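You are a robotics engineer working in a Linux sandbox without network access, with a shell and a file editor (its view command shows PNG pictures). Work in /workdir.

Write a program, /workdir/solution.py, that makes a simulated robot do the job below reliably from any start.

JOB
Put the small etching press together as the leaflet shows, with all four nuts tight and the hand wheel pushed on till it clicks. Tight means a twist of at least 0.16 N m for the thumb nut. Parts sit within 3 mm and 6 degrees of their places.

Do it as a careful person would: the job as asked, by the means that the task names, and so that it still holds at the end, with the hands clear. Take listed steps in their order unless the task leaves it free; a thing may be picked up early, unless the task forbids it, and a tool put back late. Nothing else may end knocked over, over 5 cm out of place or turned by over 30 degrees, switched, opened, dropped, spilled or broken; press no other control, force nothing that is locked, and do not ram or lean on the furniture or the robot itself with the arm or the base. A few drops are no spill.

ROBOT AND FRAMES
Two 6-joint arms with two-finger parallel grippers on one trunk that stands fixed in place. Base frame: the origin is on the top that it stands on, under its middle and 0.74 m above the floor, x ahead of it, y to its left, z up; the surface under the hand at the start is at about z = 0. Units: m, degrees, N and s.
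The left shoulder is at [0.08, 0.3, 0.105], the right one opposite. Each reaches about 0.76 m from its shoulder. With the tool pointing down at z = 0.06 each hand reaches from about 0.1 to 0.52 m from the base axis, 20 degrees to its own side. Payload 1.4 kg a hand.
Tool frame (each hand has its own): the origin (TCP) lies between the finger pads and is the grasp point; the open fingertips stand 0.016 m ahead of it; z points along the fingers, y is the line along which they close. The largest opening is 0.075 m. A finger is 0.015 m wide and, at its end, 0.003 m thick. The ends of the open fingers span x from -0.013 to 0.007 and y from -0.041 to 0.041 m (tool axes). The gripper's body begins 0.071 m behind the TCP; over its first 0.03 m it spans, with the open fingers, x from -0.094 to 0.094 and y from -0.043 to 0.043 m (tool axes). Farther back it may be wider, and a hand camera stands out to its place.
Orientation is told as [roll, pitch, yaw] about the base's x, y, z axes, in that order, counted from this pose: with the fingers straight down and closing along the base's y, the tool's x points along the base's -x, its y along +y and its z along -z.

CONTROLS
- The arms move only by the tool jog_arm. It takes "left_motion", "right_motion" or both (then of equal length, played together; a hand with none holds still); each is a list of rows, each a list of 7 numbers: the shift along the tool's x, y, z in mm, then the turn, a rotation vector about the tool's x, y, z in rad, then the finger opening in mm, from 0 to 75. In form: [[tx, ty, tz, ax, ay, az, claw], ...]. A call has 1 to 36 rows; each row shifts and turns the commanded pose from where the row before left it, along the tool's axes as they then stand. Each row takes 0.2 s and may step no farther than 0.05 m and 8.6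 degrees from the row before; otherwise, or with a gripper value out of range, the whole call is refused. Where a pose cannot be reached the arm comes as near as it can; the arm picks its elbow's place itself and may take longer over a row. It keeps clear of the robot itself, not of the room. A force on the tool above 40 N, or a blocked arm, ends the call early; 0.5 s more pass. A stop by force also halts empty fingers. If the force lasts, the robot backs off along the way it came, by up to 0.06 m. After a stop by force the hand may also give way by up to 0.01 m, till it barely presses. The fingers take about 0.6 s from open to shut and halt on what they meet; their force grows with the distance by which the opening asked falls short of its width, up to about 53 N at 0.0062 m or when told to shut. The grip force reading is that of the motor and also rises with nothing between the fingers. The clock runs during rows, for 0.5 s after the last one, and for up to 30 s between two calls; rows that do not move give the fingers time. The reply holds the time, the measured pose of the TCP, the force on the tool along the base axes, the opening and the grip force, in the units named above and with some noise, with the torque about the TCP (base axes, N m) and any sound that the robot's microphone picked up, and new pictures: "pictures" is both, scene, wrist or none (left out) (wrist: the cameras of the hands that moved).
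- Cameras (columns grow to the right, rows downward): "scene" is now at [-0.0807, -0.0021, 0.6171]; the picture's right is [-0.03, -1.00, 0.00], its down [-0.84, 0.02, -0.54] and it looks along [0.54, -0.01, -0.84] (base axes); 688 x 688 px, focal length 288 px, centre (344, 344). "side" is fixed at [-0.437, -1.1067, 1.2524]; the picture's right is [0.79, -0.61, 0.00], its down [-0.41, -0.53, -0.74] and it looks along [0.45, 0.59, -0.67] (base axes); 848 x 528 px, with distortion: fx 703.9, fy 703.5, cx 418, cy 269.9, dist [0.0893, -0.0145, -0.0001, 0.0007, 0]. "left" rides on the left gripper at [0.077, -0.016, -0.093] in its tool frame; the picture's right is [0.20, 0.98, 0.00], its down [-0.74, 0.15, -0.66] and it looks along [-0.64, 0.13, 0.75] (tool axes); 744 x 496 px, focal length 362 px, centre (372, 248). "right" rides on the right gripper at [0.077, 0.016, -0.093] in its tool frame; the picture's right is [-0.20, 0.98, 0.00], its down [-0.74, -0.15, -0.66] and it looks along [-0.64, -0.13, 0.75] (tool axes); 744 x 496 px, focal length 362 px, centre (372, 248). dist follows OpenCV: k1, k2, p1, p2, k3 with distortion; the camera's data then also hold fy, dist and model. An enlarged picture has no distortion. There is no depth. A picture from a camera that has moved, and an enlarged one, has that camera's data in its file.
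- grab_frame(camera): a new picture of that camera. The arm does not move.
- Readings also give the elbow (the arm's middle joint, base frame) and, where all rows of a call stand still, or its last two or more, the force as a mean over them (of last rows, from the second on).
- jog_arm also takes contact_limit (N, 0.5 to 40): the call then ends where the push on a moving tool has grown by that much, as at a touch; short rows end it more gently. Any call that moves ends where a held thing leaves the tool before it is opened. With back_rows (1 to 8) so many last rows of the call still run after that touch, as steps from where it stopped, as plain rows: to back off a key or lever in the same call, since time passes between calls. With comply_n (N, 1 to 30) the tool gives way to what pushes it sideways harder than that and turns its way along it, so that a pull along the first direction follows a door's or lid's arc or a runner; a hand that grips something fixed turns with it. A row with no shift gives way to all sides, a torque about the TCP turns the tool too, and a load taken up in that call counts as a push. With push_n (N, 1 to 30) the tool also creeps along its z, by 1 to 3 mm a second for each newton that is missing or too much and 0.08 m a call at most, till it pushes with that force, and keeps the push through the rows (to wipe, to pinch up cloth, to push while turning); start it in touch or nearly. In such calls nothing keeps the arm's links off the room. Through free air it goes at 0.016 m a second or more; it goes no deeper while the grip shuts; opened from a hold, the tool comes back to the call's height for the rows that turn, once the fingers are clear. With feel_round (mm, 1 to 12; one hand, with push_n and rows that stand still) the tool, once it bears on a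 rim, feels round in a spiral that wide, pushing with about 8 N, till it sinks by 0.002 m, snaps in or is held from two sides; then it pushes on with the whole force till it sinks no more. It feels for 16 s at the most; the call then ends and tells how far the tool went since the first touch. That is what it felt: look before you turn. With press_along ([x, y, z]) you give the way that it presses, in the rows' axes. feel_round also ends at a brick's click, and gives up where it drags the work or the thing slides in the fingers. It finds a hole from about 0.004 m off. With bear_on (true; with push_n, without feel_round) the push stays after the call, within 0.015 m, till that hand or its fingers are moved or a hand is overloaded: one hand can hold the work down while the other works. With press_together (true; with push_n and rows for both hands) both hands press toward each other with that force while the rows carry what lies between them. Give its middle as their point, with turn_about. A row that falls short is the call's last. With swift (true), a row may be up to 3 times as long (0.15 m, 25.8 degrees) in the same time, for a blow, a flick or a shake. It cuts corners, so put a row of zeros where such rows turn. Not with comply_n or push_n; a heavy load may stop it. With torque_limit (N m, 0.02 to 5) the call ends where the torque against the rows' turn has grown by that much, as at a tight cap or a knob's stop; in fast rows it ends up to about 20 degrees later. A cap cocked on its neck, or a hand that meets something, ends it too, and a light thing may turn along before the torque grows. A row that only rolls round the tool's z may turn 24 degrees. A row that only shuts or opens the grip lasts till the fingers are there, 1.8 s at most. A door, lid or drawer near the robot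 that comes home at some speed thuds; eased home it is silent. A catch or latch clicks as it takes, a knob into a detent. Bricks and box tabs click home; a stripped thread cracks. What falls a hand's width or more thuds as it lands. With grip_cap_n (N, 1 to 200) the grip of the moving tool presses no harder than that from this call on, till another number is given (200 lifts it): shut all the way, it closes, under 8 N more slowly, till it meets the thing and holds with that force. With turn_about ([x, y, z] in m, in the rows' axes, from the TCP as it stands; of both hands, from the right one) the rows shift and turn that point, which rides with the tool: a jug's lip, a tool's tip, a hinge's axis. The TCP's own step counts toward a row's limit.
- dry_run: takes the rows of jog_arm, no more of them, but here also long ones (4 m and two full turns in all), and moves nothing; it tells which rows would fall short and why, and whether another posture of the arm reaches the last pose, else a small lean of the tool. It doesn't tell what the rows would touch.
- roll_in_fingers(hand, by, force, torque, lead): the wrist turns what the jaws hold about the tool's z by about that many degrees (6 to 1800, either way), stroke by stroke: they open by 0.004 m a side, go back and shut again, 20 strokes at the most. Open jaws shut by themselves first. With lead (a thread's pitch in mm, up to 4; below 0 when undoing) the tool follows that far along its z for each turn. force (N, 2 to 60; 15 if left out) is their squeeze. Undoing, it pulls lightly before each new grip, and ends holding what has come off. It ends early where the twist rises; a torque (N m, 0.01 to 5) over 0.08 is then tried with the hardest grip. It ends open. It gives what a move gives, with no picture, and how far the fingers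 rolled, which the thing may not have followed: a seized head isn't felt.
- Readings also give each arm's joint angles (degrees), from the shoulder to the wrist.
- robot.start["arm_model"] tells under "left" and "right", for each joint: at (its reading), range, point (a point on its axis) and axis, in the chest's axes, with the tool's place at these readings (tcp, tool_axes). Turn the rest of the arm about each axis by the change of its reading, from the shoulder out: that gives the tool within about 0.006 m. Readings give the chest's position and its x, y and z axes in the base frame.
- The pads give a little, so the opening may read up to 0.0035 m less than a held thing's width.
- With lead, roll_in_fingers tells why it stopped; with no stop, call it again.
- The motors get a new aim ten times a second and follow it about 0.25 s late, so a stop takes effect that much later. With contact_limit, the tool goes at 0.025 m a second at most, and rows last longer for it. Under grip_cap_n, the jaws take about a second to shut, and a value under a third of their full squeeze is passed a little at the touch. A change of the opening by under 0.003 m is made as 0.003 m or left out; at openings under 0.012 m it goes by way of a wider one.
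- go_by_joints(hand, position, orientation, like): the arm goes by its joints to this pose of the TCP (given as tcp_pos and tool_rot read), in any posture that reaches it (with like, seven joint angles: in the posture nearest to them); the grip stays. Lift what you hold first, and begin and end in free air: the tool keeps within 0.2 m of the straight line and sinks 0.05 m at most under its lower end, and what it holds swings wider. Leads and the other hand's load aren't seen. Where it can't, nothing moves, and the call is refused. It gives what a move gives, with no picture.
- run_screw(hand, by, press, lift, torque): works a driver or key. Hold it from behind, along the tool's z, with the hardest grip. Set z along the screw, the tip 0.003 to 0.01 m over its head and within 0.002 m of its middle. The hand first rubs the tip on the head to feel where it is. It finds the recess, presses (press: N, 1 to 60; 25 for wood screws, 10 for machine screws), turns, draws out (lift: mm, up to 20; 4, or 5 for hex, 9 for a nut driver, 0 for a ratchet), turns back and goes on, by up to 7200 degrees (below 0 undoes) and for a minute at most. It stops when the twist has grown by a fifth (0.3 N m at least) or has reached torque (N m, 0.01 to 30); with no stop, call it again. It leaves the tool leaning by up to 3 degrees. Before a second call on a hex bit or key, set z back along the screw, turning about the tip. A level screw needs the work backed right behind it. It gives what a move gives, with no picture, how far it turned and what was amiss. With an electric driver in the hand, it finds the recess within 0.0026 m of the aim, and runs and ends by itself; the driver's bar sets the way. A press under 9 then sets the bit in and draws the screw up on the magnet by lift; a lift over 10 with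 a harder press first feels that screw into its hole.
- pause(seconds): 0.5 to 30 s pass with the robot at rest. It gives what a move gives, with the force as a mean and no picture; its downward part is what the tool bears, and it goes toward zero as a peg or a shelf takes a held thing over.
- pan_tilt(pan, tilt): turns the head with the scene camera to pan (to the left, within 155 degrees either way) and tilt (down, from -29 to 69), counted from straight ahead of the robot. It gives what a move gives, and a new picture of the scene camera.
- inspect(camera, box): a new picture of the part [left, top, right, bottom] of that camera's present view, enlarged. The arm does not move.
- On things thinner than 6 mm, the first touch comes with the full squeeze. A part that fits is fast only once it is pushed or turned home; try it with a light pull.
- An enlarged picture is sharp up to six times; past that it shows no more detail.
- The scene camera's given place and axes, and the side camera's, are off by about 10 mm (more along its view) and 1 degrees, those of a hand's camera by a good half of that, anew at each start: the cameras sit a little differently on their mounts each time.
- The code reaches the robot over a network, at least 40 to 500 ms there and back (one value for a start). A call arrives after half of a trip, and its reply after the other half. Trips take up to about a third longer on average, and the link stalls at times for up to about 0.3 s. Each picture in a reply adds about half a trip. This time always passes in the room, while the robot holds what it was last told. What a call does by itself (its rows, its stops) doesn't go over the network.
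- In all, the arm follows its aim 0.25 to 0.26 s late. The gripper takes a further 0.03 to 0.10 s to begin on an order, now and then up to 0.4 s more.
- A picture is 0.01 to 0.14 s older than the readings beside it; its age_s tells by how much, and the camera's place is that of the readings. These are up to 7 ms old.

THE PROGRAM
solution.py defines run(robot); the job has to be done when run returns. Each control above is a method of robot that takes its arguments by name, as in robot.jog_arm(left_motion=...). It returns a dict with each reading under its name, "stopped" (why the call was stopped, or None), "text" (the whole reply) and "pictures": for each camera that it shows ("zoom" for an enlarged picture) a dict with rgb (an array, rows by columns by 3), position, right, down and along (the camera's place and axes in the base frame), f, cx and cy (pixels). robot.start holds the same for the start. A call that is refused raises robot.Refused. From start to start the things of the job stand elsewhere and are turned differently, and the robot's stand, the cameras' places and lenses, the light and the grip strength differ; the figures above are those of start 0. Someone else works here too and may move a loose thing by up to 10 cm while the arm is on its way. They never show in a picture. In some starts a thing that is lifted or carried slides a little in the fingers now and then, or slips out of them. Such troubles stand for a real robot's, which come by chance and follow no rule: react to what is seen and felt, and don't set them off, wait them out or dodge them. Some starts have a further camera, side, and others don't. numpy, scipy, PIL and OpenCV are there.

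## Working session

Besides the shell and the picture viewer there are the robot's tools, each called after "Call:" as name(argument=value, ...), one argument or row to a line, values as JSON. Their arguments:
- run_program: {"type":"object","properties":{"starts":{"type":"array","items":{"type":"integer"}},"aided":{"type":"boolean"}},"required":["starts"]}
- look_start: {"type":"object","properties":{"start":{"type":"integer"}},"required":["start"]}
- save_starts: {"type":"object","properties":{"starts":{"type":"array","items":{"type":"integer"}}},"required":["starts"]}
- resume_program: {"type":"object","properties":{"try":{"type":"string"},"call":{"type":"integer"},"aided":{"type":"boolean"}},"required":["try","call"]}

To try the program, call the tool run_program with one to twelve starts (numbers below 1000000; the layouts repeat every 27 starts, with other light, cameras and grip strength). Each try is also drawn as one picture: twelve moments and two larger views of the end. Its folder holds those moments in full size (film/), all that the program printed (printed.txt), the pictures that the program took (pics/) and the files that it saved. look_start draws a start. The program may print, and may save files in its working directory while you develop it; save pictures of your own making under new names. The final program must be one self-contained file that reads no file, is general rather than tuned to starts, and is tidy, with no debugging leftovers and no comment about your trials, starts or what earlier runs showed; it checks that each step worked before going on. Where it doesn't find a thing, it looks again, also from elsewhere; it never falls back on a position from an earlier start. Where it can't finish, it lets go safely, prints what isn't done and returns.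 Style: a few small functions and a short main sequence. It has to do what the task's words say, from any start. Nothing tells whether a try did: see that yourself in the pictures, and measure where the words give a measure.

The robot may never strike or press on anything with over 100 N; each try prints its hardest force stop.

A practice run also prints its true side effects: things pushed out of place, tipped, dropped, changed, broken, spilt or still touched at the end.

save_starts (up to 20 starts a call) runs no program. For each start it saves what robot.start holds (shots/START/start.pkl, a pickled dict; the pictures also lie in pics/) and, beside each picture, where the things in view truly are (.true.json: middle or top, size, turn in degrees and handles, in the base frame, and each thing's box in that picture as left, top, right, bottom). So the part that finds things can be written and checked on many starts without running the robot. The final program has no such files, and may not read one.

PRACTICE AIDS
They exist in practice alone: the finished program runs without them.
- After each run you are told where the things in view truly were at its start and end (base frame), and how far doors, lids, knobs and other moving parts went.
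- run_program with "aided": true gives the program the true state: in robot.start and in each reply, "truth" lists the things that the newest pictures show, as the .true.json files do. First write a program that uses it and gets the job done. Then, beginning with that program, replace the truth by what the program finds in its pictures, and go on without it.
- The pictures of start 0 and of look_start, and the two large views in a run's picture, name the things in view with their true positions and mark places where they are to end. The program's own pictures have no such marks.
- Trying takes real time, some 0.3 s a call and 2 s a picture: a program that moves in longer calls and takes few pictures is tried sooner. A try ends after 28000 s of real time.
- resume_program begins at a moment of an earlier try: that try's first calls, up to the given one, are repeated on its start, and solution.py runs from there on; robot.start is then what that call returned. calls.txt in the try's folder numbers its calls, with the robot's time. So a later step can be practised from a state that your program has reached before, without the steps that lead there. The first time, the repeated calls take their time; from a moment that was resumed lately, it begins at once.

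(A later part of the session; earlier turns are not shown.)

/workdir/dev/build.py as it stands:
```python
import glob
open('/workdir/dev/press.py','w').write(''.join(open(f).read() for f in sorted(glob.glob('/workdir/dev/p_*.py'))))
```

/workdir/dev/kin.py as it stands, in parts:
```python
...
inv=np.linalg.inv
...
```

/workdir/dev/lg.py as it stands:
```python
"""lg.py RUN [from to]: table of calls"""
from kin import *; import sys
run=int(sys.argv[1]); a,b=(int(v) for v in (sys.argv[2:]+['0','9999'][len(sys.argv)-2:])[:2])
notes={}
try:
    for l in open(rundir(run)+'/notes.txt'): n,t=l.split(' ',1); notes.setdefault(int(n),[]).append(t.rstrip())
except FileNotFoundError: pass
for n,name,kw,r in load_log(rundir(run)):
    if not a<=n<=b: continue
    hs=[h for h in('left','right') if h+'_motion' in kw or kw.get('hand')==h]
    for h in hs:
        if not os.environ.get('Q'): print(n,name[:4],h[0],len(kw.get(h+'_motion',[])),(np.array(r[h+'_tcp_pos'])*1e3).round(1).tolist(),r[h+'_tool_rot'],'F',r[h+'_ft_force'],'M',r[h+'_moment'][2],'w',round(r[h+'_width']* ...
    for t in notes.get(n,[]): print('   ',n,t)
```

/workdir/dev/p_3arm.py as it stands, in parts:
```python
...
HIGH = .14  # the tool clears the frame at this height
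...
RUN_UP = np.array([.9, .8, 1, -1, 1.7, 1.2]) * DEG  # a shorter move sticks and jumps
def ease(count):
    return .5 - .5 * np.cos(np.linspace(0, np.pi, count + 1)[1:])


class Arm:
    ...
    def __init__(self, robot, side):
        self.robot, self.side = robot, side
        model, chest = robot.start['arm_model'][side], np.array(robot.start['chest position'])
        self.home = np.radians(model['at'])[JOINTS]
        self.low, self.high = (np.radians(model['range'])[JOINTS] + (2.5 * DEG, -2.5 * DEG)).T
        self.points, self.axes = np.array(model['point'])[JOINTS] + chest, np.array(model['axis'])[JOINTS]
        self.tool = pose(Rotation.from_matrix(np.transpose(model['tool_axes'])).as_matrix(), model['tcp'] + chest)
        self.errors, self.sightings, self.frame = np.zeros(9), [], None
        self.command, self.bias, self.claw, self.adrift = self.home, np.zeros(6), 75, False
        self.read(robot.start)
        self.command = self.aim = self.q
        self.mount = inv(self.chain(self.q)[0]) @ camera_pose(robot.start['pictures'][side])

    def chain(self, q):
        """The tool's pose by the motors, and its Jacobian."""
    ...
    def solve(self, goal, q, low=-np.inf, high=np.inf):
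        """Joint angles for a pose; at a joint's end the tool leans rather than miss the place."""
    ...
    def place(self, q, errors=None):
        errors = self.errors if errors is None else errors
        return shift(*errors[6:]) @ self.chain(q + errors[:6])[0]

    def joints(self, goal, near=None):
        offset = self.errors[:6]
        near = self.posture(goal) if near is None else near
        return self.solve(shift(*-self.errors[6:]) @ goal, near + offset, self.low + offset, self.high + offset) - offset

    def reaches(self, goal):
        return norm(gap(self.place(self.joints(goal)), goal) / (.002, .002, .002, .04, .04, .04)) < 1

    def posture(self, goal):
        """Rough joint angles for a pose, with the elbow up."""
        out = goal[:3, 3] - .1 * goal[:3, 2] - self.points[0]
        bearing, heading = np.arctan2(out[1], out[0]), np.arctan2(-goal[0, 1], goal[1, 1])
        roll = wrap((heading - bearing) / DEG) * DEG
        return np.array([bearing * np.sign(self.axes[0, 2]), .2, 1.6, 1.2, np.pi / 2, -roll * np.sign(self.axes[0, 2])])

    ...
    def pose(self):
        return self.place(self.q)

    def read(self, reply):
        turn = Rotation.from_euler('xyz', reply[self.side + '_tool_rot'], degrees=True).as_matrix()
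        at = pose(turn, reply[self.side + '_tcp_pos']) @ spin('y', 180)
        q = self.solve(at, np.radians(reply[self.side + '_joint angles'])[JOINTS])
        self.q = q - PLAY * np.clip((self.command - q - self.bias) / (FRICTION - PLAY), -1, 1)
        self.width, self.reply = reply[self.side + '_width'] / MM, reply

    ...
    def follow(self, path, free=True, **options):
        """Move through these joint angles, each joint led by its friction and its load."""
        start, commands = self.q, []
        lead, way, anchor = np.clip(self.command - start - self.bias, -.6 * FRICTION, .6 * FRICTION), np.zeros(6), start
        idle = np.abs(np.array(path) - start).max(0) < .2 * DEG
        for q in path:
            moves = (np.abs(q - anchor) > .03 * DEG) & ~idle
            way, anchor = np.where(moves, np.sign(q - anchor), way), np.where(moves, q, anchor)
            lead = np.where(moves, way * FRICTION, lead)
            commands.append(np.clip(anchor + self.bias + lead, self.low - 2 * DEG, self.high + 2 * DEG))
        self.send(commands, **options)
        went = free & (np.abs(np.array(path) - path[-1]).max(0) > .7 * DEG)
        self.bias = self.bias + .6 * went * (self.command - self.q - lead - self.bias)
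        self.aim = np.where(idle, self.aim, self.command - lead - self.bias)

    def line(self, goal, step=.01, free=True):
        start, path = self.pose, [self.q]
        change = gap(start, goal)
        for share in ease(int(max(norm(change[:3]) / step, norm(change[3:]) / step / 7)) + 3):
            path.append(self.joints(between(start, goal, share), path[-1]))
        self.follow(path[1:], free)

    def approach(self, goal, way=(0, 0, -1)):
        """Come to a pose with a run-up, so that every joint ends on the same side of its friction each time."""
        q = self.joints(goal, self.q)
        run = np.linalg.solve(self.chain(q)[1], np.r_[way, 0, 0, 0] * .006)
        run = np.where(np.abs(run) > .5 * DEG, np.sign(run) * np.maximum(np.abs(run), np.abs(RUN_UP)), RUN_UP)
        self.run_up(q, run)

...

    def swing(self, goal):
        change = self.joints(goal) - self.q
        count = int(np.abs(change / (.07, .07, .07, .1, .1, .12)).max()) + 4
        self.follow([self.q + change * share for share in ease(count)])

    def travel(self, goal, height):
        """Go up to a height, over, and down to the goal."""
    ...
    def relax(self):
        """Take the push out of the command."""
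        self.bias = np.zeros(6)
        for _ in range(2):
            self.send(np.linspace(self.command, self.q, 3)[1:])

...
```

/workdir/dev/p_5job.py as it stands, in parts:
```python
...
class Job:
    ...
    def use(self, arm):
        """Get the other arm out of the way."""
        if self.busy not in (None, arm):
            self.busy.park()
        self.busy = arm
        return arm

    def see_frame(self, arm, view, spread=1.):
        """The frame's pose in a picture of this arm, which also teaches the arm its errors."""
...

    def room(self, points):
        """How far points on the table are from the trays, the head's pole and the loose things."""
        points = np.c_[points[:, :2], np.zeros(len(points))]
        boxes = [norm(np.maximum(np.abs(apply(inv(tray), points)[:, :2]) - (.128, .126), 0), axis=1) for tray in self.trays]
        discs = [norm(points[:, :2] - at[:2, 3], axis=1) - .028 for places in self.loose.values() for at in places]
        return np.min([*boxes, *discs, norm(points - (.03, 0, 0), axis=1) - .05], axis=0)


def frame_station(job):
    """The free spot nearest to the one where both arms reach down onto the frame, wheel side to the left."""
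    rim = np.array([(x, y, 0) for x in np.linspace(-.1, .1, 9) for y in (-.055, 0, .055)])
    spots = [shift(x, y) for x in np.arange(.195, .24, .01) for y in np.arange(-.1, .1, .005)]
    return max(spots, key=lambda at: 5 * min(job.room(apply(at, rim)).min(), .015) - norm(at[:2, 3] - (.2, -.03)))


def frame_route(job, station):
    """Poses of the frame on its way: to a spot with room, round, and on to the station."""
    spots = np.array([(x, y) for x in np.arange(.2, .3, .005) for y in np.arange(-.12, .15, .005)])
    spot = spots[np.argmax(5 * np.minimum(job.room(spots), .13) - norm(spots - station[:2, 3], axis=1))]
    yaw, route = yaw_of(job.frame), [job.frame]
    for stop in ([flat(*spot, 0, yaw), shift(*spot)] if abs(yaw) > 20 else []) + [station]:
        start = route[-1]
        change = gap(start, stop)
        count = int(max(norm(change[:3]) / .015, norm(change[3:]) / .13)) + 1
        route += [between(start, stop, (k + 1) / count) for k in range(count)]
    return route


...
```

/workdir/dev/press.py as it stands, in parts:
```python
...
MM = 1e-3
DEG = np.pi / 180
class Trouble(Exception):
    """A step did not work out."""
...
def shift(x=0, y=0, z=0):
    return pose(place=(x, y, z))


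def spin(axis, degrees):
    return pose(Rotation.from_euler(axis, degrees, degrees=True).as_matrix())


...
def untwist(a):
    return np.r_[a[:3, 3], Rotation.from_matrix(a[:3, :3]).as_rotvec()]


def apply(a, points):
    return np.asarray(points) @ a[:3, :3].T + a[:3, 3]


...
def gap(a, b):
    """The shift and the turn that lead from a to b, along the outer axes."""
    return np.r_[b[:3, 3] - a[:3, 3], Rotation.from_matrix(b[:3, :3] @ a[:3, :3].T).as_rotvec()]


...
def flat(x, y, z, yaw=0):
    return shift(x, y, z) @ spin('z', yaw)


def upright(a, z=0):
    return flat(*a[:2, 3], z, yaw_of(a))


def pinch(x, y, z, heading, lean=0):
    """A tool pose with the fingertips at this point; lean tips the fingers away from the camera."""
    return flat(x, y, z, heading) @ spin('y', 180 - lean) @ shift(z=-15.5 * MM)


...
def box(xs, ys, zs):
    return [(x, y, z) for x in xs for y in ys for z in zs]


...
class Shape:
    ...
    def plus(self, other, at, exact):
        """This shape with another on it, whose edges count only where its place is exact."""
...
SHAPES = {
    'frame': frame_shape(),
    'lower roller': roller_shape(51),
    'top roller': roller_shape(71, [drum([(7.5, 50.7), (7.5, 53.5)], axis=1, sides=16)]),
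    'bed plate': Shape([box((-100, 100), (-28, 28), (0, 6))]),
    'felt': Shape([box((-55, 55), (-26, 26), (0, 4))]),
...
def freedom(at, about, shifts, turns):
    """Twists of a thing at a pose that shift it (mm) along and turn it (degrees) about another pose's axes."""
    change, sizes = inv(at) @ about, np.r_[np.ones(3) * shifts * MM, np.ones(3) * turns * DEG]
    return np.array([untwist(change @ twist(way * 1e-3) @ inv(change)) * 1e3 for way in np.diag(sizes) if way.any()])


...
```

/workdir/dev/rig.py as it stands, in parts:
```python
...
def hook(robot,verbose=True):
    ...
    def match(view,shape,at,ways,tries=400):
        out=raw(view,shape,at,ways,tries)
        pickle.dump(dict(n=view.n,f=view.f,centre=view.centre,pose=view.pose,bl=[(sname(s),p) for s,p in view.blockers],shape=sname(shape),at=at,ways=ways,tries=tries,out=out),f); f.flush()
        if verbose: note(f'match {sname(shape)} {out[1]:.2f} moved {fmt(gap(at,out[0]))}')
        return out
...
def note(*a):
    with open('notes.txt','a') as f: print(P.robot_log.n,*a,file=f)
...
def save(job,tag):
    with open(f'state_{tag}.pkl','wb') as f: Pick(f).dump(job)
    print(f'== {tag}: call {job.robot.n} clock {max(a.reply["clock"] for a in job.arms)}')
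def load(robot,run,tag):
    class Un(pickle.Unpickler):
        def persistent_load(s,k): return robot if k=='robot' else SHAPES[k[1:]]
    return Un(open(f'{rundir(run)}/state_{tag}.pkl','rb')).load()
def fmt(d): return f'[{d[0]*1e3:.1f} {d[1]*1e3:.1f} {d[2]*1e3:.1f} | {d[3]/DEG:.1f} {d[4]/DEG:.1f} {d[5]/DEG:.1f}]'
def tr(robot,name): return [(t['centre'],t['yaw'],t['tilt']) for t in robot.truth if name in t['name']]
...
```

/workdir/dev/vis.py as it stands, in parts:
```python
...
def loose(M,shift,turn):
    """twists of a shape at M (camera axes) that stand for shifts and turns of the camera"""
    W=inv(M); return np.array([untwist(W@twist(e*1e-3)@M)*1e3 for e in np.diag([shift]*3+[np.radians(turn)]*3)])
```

```bash
cd /workdir
cd dev; J=1 python3 lg.py 22 0 8 | cut -c1-220; python3 - <<'E'
from rig import *
job=load(None,21,'s9'); arm=job.right
np.set_printoptions(precision=1,suppress=True,linewidth=200)
print(np.degrees(arm.low),np.degrees(arm.high),np.degrees(arm.errors[:6]),arm.errors[6:]*1e3)
for sx,sy in ((-1,-1),(1,-1),(-1,1),(1,1)):
    seat=shift(sx*.026,sy*.0408,.0875)
    for h in (150,100,50,0,-50):
        g=upright(arm.frame,arm.frame[2,3])@seat@pinch(0,0,.016,h); q=arm.joints(g); print(sx,sy,h,np.degrees(q),fmt(gap(g,arm.place(q))))
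E
```

```text
1 jog_ r 32 [174.3, -55.6, 110.3] [-1.0, 1.3, 153.1] F [2.5, 5.5, 3.0] M -0.07 w 35.6 0 ('q', [75.1, 0.1, 108.1, 71.2, 91.5, -78.0])  
    1    follow miss [1.2 3.5 -1.1 | 0.9 -0.2 -0.0] dq [-0.07 -0.04  0.25 -1.16 -0.03 -0.03] bias [ 0.2  0.1 -1.2  0.   0.  -1.5]
    2 match shape1 0.70 moved [0.3 1.8 0.2 | 0.1 -0.1 0.8]
3 jog_ r 10 [176.2, -53.5, 108.2] [-0.5, 1.6, 155.3] F [0.9, -0.5, 2.5] M 0.08 w 35.6 0 ('q', [74.9, 0.7, 108.0, 71.1, 91.6, -80.4])  
    3    follow miss [1.4 4.5 -3.2 | 0.6 0.1 1.5] dq [-0.11  0.35  0.33 -1.21 -0.22 -1.61] bias [ 0.2 -0.1 -1.4  0.7  0.1 -0.5]
    4 match shape1 0.67 moved [-1.1 0.1 -0.4 | -0.1 0.1 0.3]
5 jog_ r 1 [174.3, -58.0, 108.0] [0.5, 1.9, 155.0] F [0.8, -2.8, 4.4] M 0.11 w 21.6 51 ('q', [75.1, 0.8, 108.1, 72.0, 91.8, -79.9])  
6 jog_ r 36 [177.0, -61.8, 106.9] [-1.9, 0.8, 65.9] F [-3.7, -6.0, -5.4] M 0.11 w 21.4 51 ('q', [65.1, 8.9, 99.2, 72.6, 91.9, -0.8])  
7 jog_ r 36 [175.1, -63.5, 104.8] [-0.7, -2.6, -20.5] F [0.0, -0.1, -0.4] M -0.01 w 21.4 51 ('q', [56.4, -0.1, 108.9, 71.3, 92.7, 76.9]) stopped in row 36 (right hand): the torque grew by the amount asked; the commanded 
    7    follow miss [2.2 -1.1 -4.0 | -0.7 -0.8 25.8] dq [  0.03   4.3   -3.4   -1.01   1.06 -25.74] bias [0. 0. 0. 0. 0. 0.]
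    8 match shape1 0.78 moved [0.7 -0.3 0.9 | 0.2 -0.6 0.4]
[-145.5  -85.5    4.5  -85.5    4.5 -115.5] [170.5 115.5 172.5  85.5 175.5 115.5] [-0.   0.2 -0.  -0.5 -1.7  1.6] [ 0.   0.  -0.1]
-1 -1 150 [ 74.9   0.  105.7  74.6  91.7 -78. ] [0.0 -0.0 -0.0 | 0.0 -0.0 0.0]
-1 -1 100 [ 70.5   6.5  98.8  75.   91.7 -32.4] [0.0 0.0 0.0 | -0.0 -0.0 -0.0]
-1 -1 50 [63.6  7.8 97.3 75.1 91.7 10.8] [-0.0 -0.0 -0.0 | 0.0 -0.0 -0.0]
-1 -1 0 [ 57.7   3.2 102.4  74.7  91.7  54.9] [-0.0 0.0 0.0 | -0.0 0.0 -0.0]
-1 -1 -50 [ 56.5  -4.7 110.3  74.7  91.7 103.6] [-0.0 -0.0 0.0 | 0.0 0.0 0.0]
1 -1 150 [ 65.1   4.1 101.4  74.7  91.7 -87.8] [0.0 -0.0 0.0 | -0.0 -0.0 0.0]
1 -1 100 [ 61.9  11.4  93.1  75.8  91.7 -41. ] [0.0 0.0 0.0 | -0.0 0.0 -0.0]
1 -1 50 [55.8 13.8 90.1 76.4 91.7  2.9] [-0.0 -0.0 -0.0 | 0.0 -0.0 -0.0]
1 -1 0 [49.9 10.2 94.6 75.5 91.7 47.1] [0.0 0.0 0.0 | -0.0 0.0 0.0]
1 -1 -50 [ 47.8   2.4 103.2  74.6  91.7  95. ] [-0.0 0.0 0.0 | -0.0 0.0 -0.0]
-1 1 150 [ 78.6  17.4  85.5  77.4  91.7 -74.2] [-0.0 -0.0 -0.0 | 0.0 -0.0 0.0]
-1 1 100 [ 74.9  24.1  76.3  79.9  91.7 -28. ] [-0.0 -0.0 -0.0 | 0.0 -0.0 0.0]
-1 1 50 [69.3 24.7 75.4 80.2 91.7 16.4] [-0.0 -0.0 -0.0 | 0.0 -0.0 -0.0]
-1 1 0 [64.9 19.  83.4 77.9 91.7 62.1] [-0.0 -0.0 -0.0 | 0.0 -0.0 -0.0]
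-1 1 -50 [ 64.8  10.6  94.   75.6  91.7 111.9] [0.0 0.0 0.0 | -0.0 0.0 0.0]
1 1 150 [ 70.7  20.9  80.8  78.6  91.7 -82.2] [-0.0 -0.0 -0.0 | 0.0 -0.0 0.0]
1 1 100 [ 67.7  28.6  69.7  82.   91.7 -35.2] [-0.0 -0.0 -0.0 | 0.0 -0.0 0.0]
1 1 50 [62.5 30.5 66.8 83.  91.7  9.6] [-0.0 -0.0 -0.0 | 0.0 -0.0 -0.0]
1 1 0 [58.  25.1 74.8 80.3 91.7 55.1] [-0.0 -0.0 -0.0 | 0.0 -0.0 -0.0]
1 1 -50 [ 57.1  16.5  86.7  77.1  91.7 104.2] [-0.0 -0.0 -0.0 | 0.0 -0.0 -0.0]
```

```bash
cd /workdir/dev; python3 - <<'E'
from rig import *
job=load(None,21,'s9'); arm=job.left; arm.errors[:]=0
np.set_printoptions(precision=0,suppress=True,linewidth=200)
def best(g):
    q=arm.joints(g); return np.degrees(q),arm.reaches(g)
for tilt in (30,35,45):
    grip=pinch(0,0,.0225,0,-tilt)@shift(z=.007)
    print('tilt',tilt)
    for spot in ((.37,-.05),(.37,.1),(.33,.1)):
        print(spot,[(h,best(flat(*spot,0,h)@grip)[0].tolist()) for h in range(-180,180,15) if best(flat(*spot,0,h)@grip)[1] and h in(-150,-135,45,60,30,-120)][:0],[h for h in range(-180,180,15) if best(flat(*spot,0,h)@grip)[1] and best(flat(*spot,.06,h)@grip)[1]])
    for F in (flat(.195,-.03,0,0),flat(.195,.03,0,7),flat(.21,-.06,0,-7)):
        for d in (0,.05):
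            seat=shift(0,.0535+d,.0625)@spin('x',-90)@spin('z',-90)
            g=F@seat@grip; print('  mount',best(g),'cam',apply(g,(.077,0,-.093))*1e3,'toolz',g[:3,2]*100)
arm=job.right
for lean in (0,20,35):
    g=flat(.195,-.03,0,0)@pinch(0,-.048,.05,90,lean); print(lean,best(g),g[:3,2]*100)
E
```

```text
tilt 30
(0.37, -0.05) [] [-165, -150, 45, 60, 75]
(0.37, 0.1) [] [-165, -150, -135, -120, 45, 60, 75, 90]
(0.33, 0.1) [] [-165, -150, -135, -120, -105, 45, 60, 75, 90]
  mount (array([ 43., -28., 156.,   3.,  51., -28.]), np.True_) cam [195. 172.  47.] toolz [ -0. -87. -50.]
  mount (array([ 29., -36., 157.,  19.,  41., -42.]), np.True_) cam [195. 222.  47.] toolz [ -0. -87. -50.]
  mount (array([ 31., -47., 161.,  19.,  47., -33.]), np.True_) cam [170. 231.  47.] toolz [ 11. -86. -50.]
  mount (array([  9., -49., 158.,  45.,  34., -60.]), np.True_) cam [164. 281.  47.] toolz [ 11. -86. -50.]
  mount (array([ 42., -13., 145.,   3.,  45., -36.]), np.True_) cam [235. 141.  47.] toolz [-11. -86. -50.]
  mount (array([ 31., -18., 147.,  16.,  37., -49.]), np.True_) cam [241. 191.  47.] toolz [-11. -86. -50.]
tilt 35
(0.37, -0.05) [] [-165, -150, 45, 60, 75]
(0.37, 0.1) [] [-165, -150, -135, -120, 45, 60, 75, 90]
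(0.33, 0.1) [] [-165, -150, -135, -120, 45, 60, 75, 90]
  mount (array([ 45., -26., 151.,  10.,  55., -30.]), np.True_) cam [195. 173.  58.] toolz [ -0. -82. -57.]
  mount (array([ 33., -34., 153.,  24.,  46., -42.]), np.True_) cam [195. 223.  58.] toolz [ -0. -82. -57.]
  mount (array([ 35., -44., 158.,  23.,  52., -33.]), np.True_) cam [170. 232.  58.] toolz [ 10. -81. -57.]
  mount (array([ 15., -49., 156.,  45.,  41., -55.]), np.True_) cam [164. 281.  58.] toolz [ 10. -81. -57.]
  mount (array([ 44., -12., 141.,  10.,  49., -37.]), np.True_) cam [235. 142.  58.] toolz [-10. -81. -57.]
  mount (array([ 33., -17., 143.,  22.,  43., -49.]), np.True_) cam [241. 191.  58.] toolz [-10. -81. -57.]
tilt 45
(0.37, -0.05) [] [-165, -150, 60, 75]
(0.37, 0.1) [] [-165, -150, -135, -120, 60, 75, 90]
(0.33, 0.1) [] [-165, -150, -135, -120, 45, 60, 75, 90]
  mount (array([ 50., -21., 142.,  21.,  63., -31.]), np.True_) cam [195. 172.  80.] toolz [ -0. -71. -71.]
  mount (array([ 40., -30., 146.,  31.,  57., -41.]), np.True_) cam [195. 222.  80.] toolz [ -0. -71. -71.]
  mount (array([ 42., -37., 150.,  30.,  62., -32.]), np.True_) cam [170. 231.  80.] toolz [  9. -70. -71.]
  mount (array([ 26., -45., 151.,  45.,  54., -47.]), np.True_) cam [164. 280.  80.] toolz [  9. -70. -71.]
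  mount (array([ 49.,  -9., 133.,  23.,  58., -39.]), np.True_) cam [235. 141.  80.] toolz [ -9. -70. -71.]
  mount (array([ 39., -15., 136.,  30.,  53., -48.]), np.True_) cam [241. 190.  80.] toolz [ -9. -70. -71.]
0 (array([ 63.,   7., 110.,  63.,  92., -29.]), np.True_) [   0.    0. -100.]
20 (array([ 56., -10., 127.,  47.,  81., -34.]), np.True_) [  0.  34. -94.]
35 (array([ 49., -21., 139.,  35.,  69., -37.]), np.True_) [  0.  57. -82.]
```

```bash
cd /workdir/dev; python3 - <<'E'
s=open('p_3arm.py').read()
a=s.index("    def approach(self"); b=s.index("    def swing(self")
s=s[:a]+'''    def miss(self, goal):
        """Where the held thing is, seen from its goal."""
        return untwist(inv(goal) @ self.pose @ self.held)

    def run_up(self, q, run):
        """Come to these angles from one side, so that the friction is the same each time."""
        count = int(np.abs(q - run - self.q).max() / .03) + 3
        self.follow([self.q + (q - run - self.q) * share for share in ease(count)] + list(np.linspace(q - run, q, 7)[1:]))

    def approach(self, goal):
        q = self.joints(goal @ inv(self.held), self.q)
        run = np.linalg.solve(self.chain(q)[1], np.r_[goal[:3, 2] * -.006, 0, 0, 0])
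        self.run_up(q, np.where(np.abs(run) > .5 * DEG, np.sign(run) * np.maximum(np.abs(run), np.abs(RUN_UP)), RUN_UP))

    def nudge(self, goal):
        """Make good the held thing's sideways miss with the wrist alone."""
        at, jacobian = self.chain(self.q + self.errors[:6])
        speeds = jacobian[:3] + np.cross(jacobian[3:].T, at[:3, :3] @ self.held[:3, 3]).T
        slopes = np.vstack([goal[:3, :2].T @ speeds, goal[:3, 2] @ jacobian[3:]])
        change = np.r_[0, 0, 0, np.linalg.solve(slopes[:, 3:], -self.miss(goal)[[0, 1, 5]])]
        moves = np.abs(change) > np.array([1, 1, 1, .08, .08, .4]) * DEG
        self.run_up(np.where(moves, self.aim + .6 * change, self.q), RUN_UP * moves)

    def steer(self, look, within, tries=14):
        """Bring the held thing to the goal that look() finds in each new picture, that closely across its z."""
        for _ in range(tries):
            goal = look()
            miss = self.miss(goal)
            note('STEER', fmt(miss))
            if max(norm(miss[:2]), abs(miss[2]), norm(miss[3:5]) * .07) > max(2.5 * MM, within):
                self.approach(goal)
            elif norm(miss[[0, 1, 5]] * (1, 1, .025)) > within:
                self.nudge(goal)
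            else:
                return goal
        return look()

    def dip(self, depth):
        """Go down by the shoulder alone, which is straight down at the height of the studs."""
        change = np.eye(6)[1] * -depth / self.chain(self.q)[1][2, 1]
        self.follow(np.linspace(self.q, self.q + change, 7)[1:], False)

    def slide(self, goal, height, step=.002, free=False):
        """Take the held thing straight to a height over its goal."""
        self.line(goal @ shift(z=height) @ inv(self.held), step, free)

    def lower(self, goal):
        """Take the held thing toward its goal until it bears on something; gives the height that is left."""
        while True:
            height = self.miss(goal)[2]
            step = np.clip(height + .004, .004, .01)
            self.slide(goal, height - step)
            left = self.miss(goal)[2]
            note('LOWER', fmt(self.miss(goal)))
            if height - left < .3 * step or left < -.002:
                return left

'''+s[b:]
s=s.replace("self.bias = self.bias + .6 * went * (self.command - self.q - lead - self.bias)","self.bias = self.bias + went * np.clip(.6 * (self.command - self.q - lead - self.bias), -.7 * DEG, .7 * DEG)")
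s=s.replace("self.errors, self.sightings, self.frame = np.zeros(9), [], None","self.errors, self.sightings, self.frame, self.held = np.zeros(9), [], None, np.eye(4)")
open('p_3arm.py','w').write(s)
E
cat > p_6part.py <<'E'
# ---------------------------------------------------------------- taking and laying in

class Part(NamedTuple):
    name: str
    side: str
    seat: np.ndarray  # in the frame
    grip: np.ndarray  # in the part
    width: float  # mm, between the fingers
    clear: float  # over the seat: where it clears the frame,
    rim: float  # where it meets its guides,
    slack: float  # and where it may be let go
    turns: int = 2  # in how many turns about its z it looks the same
    force: float = 200

    @property
    def shape(self):
        return SHAPES[self.name]


LOWER_ROLLER = Part('lower roller', 'left', shift(z=.0245), pinch(0, .0095, -.004, -90, 13), 28, .1, .066, .014)
BED = Part('bed plate', 'left', shift(z=.0385), pinch(.054, 0, .0005, 0, 8), 56, .078, .004, .002)
FELT = Part('felt', 'right', shift(z=.0445), pinch(.047, 0, -.001, 0), 52, .07, .001, .003, force=12)
TOP_ROLLER = Part('top roller', 'left', shift(z=.0625), pinch(0, .002, -.004, -90, 10), 28, .064, .028, .004, 1)
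BARS = [Part('bearing bar', 'right', shift(0, y, .0775), pinch(0, 0, .002, 0, 8), 16, .044, .022, .004) for y in (.0408, -.0408)]
NUTS = [Part('thumb nut', 'right', shift(x, y, .0875), pinch(0, 0, .0045, 0), 22.6, .032, .0125, .0085, 24)
        for y in (.0408, -.0408) for x in (.026, -.026)]
WHEEL = Part('hand wheel', 'left', shift(0, .0535, .0625) @ spin('x', -90) @ spin('z', -90),
             pinch(0, 0, .0225, 0, -35) @ shift(z=.008), 56, .05, .0175, .002, 24)


def see_lying(arm, part, at, spread):
    """A part's pose in a new picture; round parts may lean on a tray's rim."""
    view, lean = arm.view(), 3 * (part.turns > 2)
    guesses = [at]
    if lean and spread > 1:
        guesses += [at @ spin('z', turn) @ shift(z=.003) @ spin('x', 22) @ spin('z', -turn) for turn in range(0, 360, 60)]

    def fit(guess):
        ways = np.vstack([freedom(guess, guess, (6, 6, 1.5), (lean, lean, 4 * (not lean))), freedom(guess, view.pose, 2, .7)])
        seen, score = match(view, part.shape, guess, ways * spread, int(300 * spread ** 2) + 100)
        return seen, score + .03 * (guess is at)
    seen, score = max(map(fit, guesses), key=lambda found: found[1])
    if score < .5:
        raise Trouble(f'the {part.name} is not where it was')
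    return seen


def see_held(arm, view, part):
    at = arm.pose @ arm.held
    seen, score = match(view, part.shape, at, freedom(at, arm.pose, (2, .4, 2), (.7, 4, .7)), 200)
    if score < .3:
        raise Trouble(f'the {part.name} is not seen in the fingers')
    arm.held = inv(arm.pose) @ seen
    view.blockers.append((part.shape, seen))


def turned(part, at):
    return [at @ spin('z', 360 * k / part.turns) for k in range(part.turns)]


def best_grip(job, arm, part, at):
    """Of the grips that suit a part, the one with room for the hand in an easy posture."""
    half = part.width / 2 + 9
    hand = MM * np.array(box((-10, 6), (-half - 3, half + 3), (13,)) + box((-27, 7), (-half - 6, half + 6), (-13,)) +
                         box((-90, 0, 95), (-30, 30), (-75,)))
    leans = (0, -15, 15, -30, 30) if at[2, 2] < .98 and part.turns > 2 else (0,)

    def merit(choice):
        tool = at @ choice[0] @ choice[1]
        return min(job.room(apply(tool, hand), at).min(), .008) * 100 - arm.strain(tool) - 2 * choice[2] ** 2
    middle = shift(z=.009)
    return max(((turn, middle @ spin('y', lean) @ inv(middle) @ part.grip, lean * DEG)
                for turn in turned(part, np.eye(4)) for lean in leans), key=merit)[:2]


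def take(job, arm, part, at):
    """Pick a part up; leaves its pose in the tool with the arm."""
    def look():
        nonlocal seen
        seen = see_lying(arm, part, seen, 1)
        return shift(z=.018) @ seen
    job.use(arm).grip(min(part.width + 18, 75))
    turn, grip = best_grip(job, arm, part, at)
    arm.travel(shift(z=.06) @ at @ turn @ grip, HIGH)
    seen = see_lying(arm, part, at, 2)
    turn, grip = best_grip(job, arm, part, pose(seen[:3, :3], at[:3, 3]))
    seen, arm.held = seen @ turn, inv(grip)
    arm.travel(shift(z=.025) @ seen @ grip, seen[2, 3] + .07)
    arm.steer(look, 1.5 * MM, 5)
    arm.line(shift(z=(seen @ grip - arm.pose)[2, 3]) @ arm.pose, .003, False)
    arm.held = shift(y=-(inv(arm.pose) @ seen)[1, 3]) @ inv(arm.pose) @ seen
    arm.grip(0, part.force)
    if abs(arm.width - part.width) > 4:
        raise Trouble(f'the {part.name} is not in the fingers')
    arm.line(shift(z=.03) @ arm.pose)
    see_held(arm, arm.view(), part)
    note('HELD', fmt(gap(inv(grip), arm.held)))


def lay_in(job, arm, part):
    """Aim the held part at its guides and feel it down them; where it lands on their rim, try again."""
    def look(height):
        view = arm.view()
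        see_held(arm, view, part)
        return job.see_frame(arm, view) @ seat @ shift(z=height)
    frame = job.frame if arm.frame is None else arm.frame
    seat = min(turned(part, part.seat), key=lambda at: arm.strain(frame @ at @ shift(z=part.rim) @ inv(arm.held)))
    above = frame @ seat @ shift(z=part.clear) @ inv(arm.held)
    arm.travel(above, max(above[2, 3], .125))
    goal, hover = arm.steer(lambda: look(part.clear), 3.5 * MM, 3) @ shift(z=-part.clear), part.rim + .0045
    for x, y in [(0, 0)] * 2 + [(.5, 0), (-.5, 0), (0, .5), (0, -.5)] * 2:
        arm.slide(goal, hover + .006, .006, arm.miss(goal)[2] > hover)
        goal = arm.steer(lambda: look(hover) @ shift(x * MM, y * MM), .7 * MM) @ shift(z=-hover)
        if part.seat[2, 3] > .07:
            arm.dip(arm.miss(goal)[2] - part.rim + .004)
        arm.lower(goal)
        miss = arm.miss(look(0))
        note('LOW', part.name, fmt(miss))
        if miss[2] < part.slack and norm(miss[:2]) < 2 * MM:
            return
    raise Trouble(f'the {part.name} does not go in')


def let_go(arm, part, height):
    arm.relax()
    arm.grip(min(part.width + 12, 75))
    arm.line(shift(z=height) @ arm.pose, free=False)


def check_seat(job, arm, part):
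    """How far the part lies from its seat."""
    view = arm.view()
    frame = job.see_frame(arm, view)
    view.blockers.append((job.built, frame))
    seat = frame @ part.seat
    seen, score = match(view, part.shape, seat, freedom(seat, seat, (3, 2, 1.5), (1, 1, 2)))
    return inv(frame) @ seen, score


def mount(job, part):
    arm = getattr(job, part.side)
    take(job, arm, part, job.loose[part.name].pop(0))
    lay_in(job, arm, part)
    let_go(arm, part, part.clear)
    at, score = check_seat(job, arm, part)
    note('SEAT', part.name, fmt(gap(part.seat, at)), score)
    job.built = job.built.plus(part.shape, at, False)


def calibrate(job, arm):
    """Look at the frame from a few postures."""
    job.use(arm).grip(75)
    sign = 1 if arm.side == 'left' else -1
    for heading, lean in ((-80 * sign, 15), (0, 8)):
        arm.travel(job.frame @ flat(0, 0, 0, heading) @ pinch(.025, 0, .13, 0, lean), HIGH)
        job.see_frame(arm, arm.view(), 2)
        note('CAL', np.degrees(arm.errors[:6]).round(1), arm.errors[6:] * 1e3)


E
python3 - <<'E'
s=open('/workdir/dev/p_3arm.py').read()
s=s.replace('''    def posture(self''','''    def strain(self, goal):
        """How awkward a pose is: a rolled wrist counts a little, joints at their ends count a lot."""
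        q = self.joints(goal)
        ends = np.maximum(6 * DEG - np.minimum(q - self.low, self.high - q), 0).sum()
        return .1 * q[5] ** 2 + 5 * ends + 30 * norm(gap(self.place(q), goal) * (10, 10, 10, 1, 1, 1))

    def posture(self''')
open('/workdir/dev/p_3arm.py','w').write(s)
s=open('/workdir/dev/p_5job.py').read()
a=s.index("    def room(self"); b=s.index("def frame_station")
s=s[:a]+'''    def room(self, points, but=None):
        """How far points are from what stands as high as they: tray rims, loose things, the pole and the arms."""
        edge = np.linspace(-1, 1, 40)
        rim = np.array([(x * .125, y * .123, 0) for t in edge for x, y in ((t, 1), (t, -1), (1, t), (-1, t))])
        posts = [(*place[:2], .003, .02) for tray in self.trays for place in apply(tray, rim)]
        posts += [(.03, 0, .05, 1)] + [(*arm.points[0, :2], .075, 1) for arm in self.arms]
        for name, places in self.loose.items():
            posts += [(*at[:2, 3], .012 if name == 'thumb nut' else .028, at[2, 3] + .032) for at in places]
        posts = np.array(posts)
        apart = norm(points[:, None, :2] - posts[:, :2], axis=2) - posts[:, 2]
        return np.where(points[:, 2:] < posts[:, 3], apart, 1).min(1)


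'''+s[b:]
s=s.replace("spots = np.array([(x, y) for x in np.arange(.2, .3, .005)","spots = np.array([(x, y, 0) for x in np.arange(.2, .3, .005)")
s=s.replace("norm(spots - station[:2, 3], axis=1))]","norm(spots - station[:3, 3], axis=1)), :2]")
s=s.replace("def room(self, points, but=None)","def room(self, points)")
open('/workdir/dev/p_5job.py','w').write(s)
s=open('/workdir/dev/p_6part.py').read()
s=s.replace("job.room(apply(tool, hand), at)","job.room(apply(tool, hand))")
open('/workdir/dev/p_6part.py','w').write(s)
E
cat > p_8wheel.py <<'E'
# ---------------------------------------------------------------- the hand wheel

def hand_over(job):
    """The right arm sets the wheel down where the left one can take it at a slant."""
    arm, part = job.right, WHEEL._replace(grip=pinch(0, 0, .017, 0))
    take(job, arm, part, job.loose[part.name].pop(0))
    spots = np.array([(job.frame[0, 3] + .175, y, 0) for y in np.arange(-.1, .15, .01)])
    spot = shift(*spots[np.argmax(job.room(spots))])
    goal = min(turned(part, spot), key=lambda at: arm.strain(at @ inv(arm.held)))
    arm.travel(shift(z=.02) @ goal @ inv(arm.held), .1)
    arm.lower(goal)
    job.loose[part.name] = [upright(arm.pose @ arm.held)]
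    let_go(arm, part, .05)


E
python3 build.py; cd ..; cat > solution.py <<'E'
import sys; sys.path.insert(0,'/workdir/dev')
from rig import *
def run(robot):
    robot=hook(robot); job=load(robot,15,'p5'); job.left.aim=job.left.q; job.right.aim=job.right.q
    hand_over(job); print(job.loose['hand wheel'][0][:3,3],tr(robot,'wheel')); save(job,'handed')
    arm=job.left; part=WHEEL
    take(job,arm,part,job.loose[part.name].pop(0)); print(arm.width,fmt(gap(inv(part.grip),arm.held)),tr(robot,'wheel')); save(job,'taken')
    part=part._replace(slack=.0145,turns=1)
    lay_in(job,arm,part); print(fmt(arm.miss(arm.frame@part.seat)),tr(robot,'wheel'),tr(robot,'press frame')); save(job,'on')
E
```

```text
(no output)
```

Call:
resume_program(
  try="015_start3",
  call=343,
  aided=true,
)

```text
start 3: the program crashed; ended at 853 s after 230 calls; force stops 0; side effects: ep wheel is still touched; picture: runs/023_start3/film.png
truly, at the start (base frame, m): press frame middle [0.38, 0.016, 0.05], turned -17.0 degrees; lower roller middle [0.324, 0.181, 0.019], turned -91.0 degrees; bed plate middle [0.445, 0.249, 0.016], turned -91.0 degrees; felt pad middle [0.295, -0.24, 0.015], turned -90.0 degrees; top roller middle [0.316, 0.256, 0.019], turned -91.0 degrees; bearing bar middle [0.375, -0.22, 0.016], turned -90.0 degrees; bearing bar middle [0.44, -0.22, 0.016], turned -90.0 degrees; thumb nut middle [0.239, -0.479, 0.007], turned 70.0 degrees; thumb nut middle [0.359, -0.416, 0.009], turned -20.0 degrees; thumb nut middle [0.226, -0.4, 0.007], turned -119.0 degrees; thumb nut middle [0.362, -0.301, 0.012], turned -78.0 degrees; hand wheel middle [0.3, -0.36, 0.02], turned -90.0 degrees; roller tray middle [0.37, 0.25, 0.007], turned -91.0 degrees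; fittings tray middle [0.365, -0.28, 0.008], turned -90.0 degrees; yellow t-shirt middle [0.603, -0.421, 0.032], its own corners (two of the hem, then the upper outer ends) [[0.524, -0.425, 0.001], [0.596, -0.417, 0.001], [0.652, -0.519, 0.001], [0.548, -0.344, 0.001]], the middle of its top edge [0.687, -0.443, 0.005], 21% lying open; fern print tea towel middle [0.614, 0.422, 0.029], its own corners [[0.506, 0.454, 0.001], [0.582, 0.358, 0.001], [0.649, 0.361, 0.001], [0.599, 0.512, 0.001]], 22% lying open
truly, at the end (base frame, m): press frame middle [0.195, -0.021, 0.05], turned -178.0 degrees; lower roller middle [0.194, -0.021, 0.025], turned -178.0 degrees; bed plate middle [0.193, -0.021, 0.042], turned -178.0 degrees; felt pad middle [0.19, -0.03, 0.047], turned -178.0 degrees; top roller middle [0.194, -0.012, 0.062], turned -178.0 degrees; bearing bar middle [0.193, 0.019, 0.078], turned -178.0 degrees; bearing bar middle [0.196, -0.062, 0.078], turned -178.0 degrees; thumb nut middle [0.239, -0.479, 0.007], turned 70.0 degrees; thumb nut middle [0.359, -0.416, 0.009], turned -20.0 degrees; thumb nut middle [0.226, -0.4, 0.007], turned -119.0 degrees; thumb nut middle [0.362, -0.301, 0.012], turned -78.0 degrees; hand wheel middle [0.192, 0.046, 0.062], turned -178.0 degrees; fittings tray middle [0.365, -0.28, 0.008], turned -90.0 degrees; roller tray middle [0.37, 0.25, 0.007], turned -91.0 degrees; yellow t-shirt middle [0.603, -0.421, 0.032], its own corners (two of the hem, then the upper outer ends) [[0.524, -0.425, 0.001], [0.596, -0.417, 0.001], [0.652, -0.519, 0.001], [0.548, -0.344, 0.001]], the middle of its top edge [0.687, -0.443, 0.005], 21% lying open; press leaflet middle [0.62, 0.02, 0.133], turned -90.0 degrees
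[ 0.37080888 -0.01915705  0.        ] [([0.37, -0.026, 0.015], -30.0, 0)]
== handed: call 27 clock 504.9
54.5 [-1.0 0.4 1.4 | -0.8 0.6 -0.6] [([0.371, -0.027, 0.036], -30.0, 0)]
== taken: call 45 clock 535.1
Traceback (most recent call last):
  File "solution.py", line 9, in run
    lay_in(job,arm,part); print(fmt(arm.miss(arm.frame@part.seat)),tr(robot,'wheel'),tr(robot,'press frame')); save(job,'on')
    ~~~~~~^^^^^^^^^^^^^^
  File "/workdir/runs/023_start3/press.py", line 826, in lay_in
    raise Trouble(f'the {part.name} does not go in')
press.Trouble: the hand wheel does not go in
```

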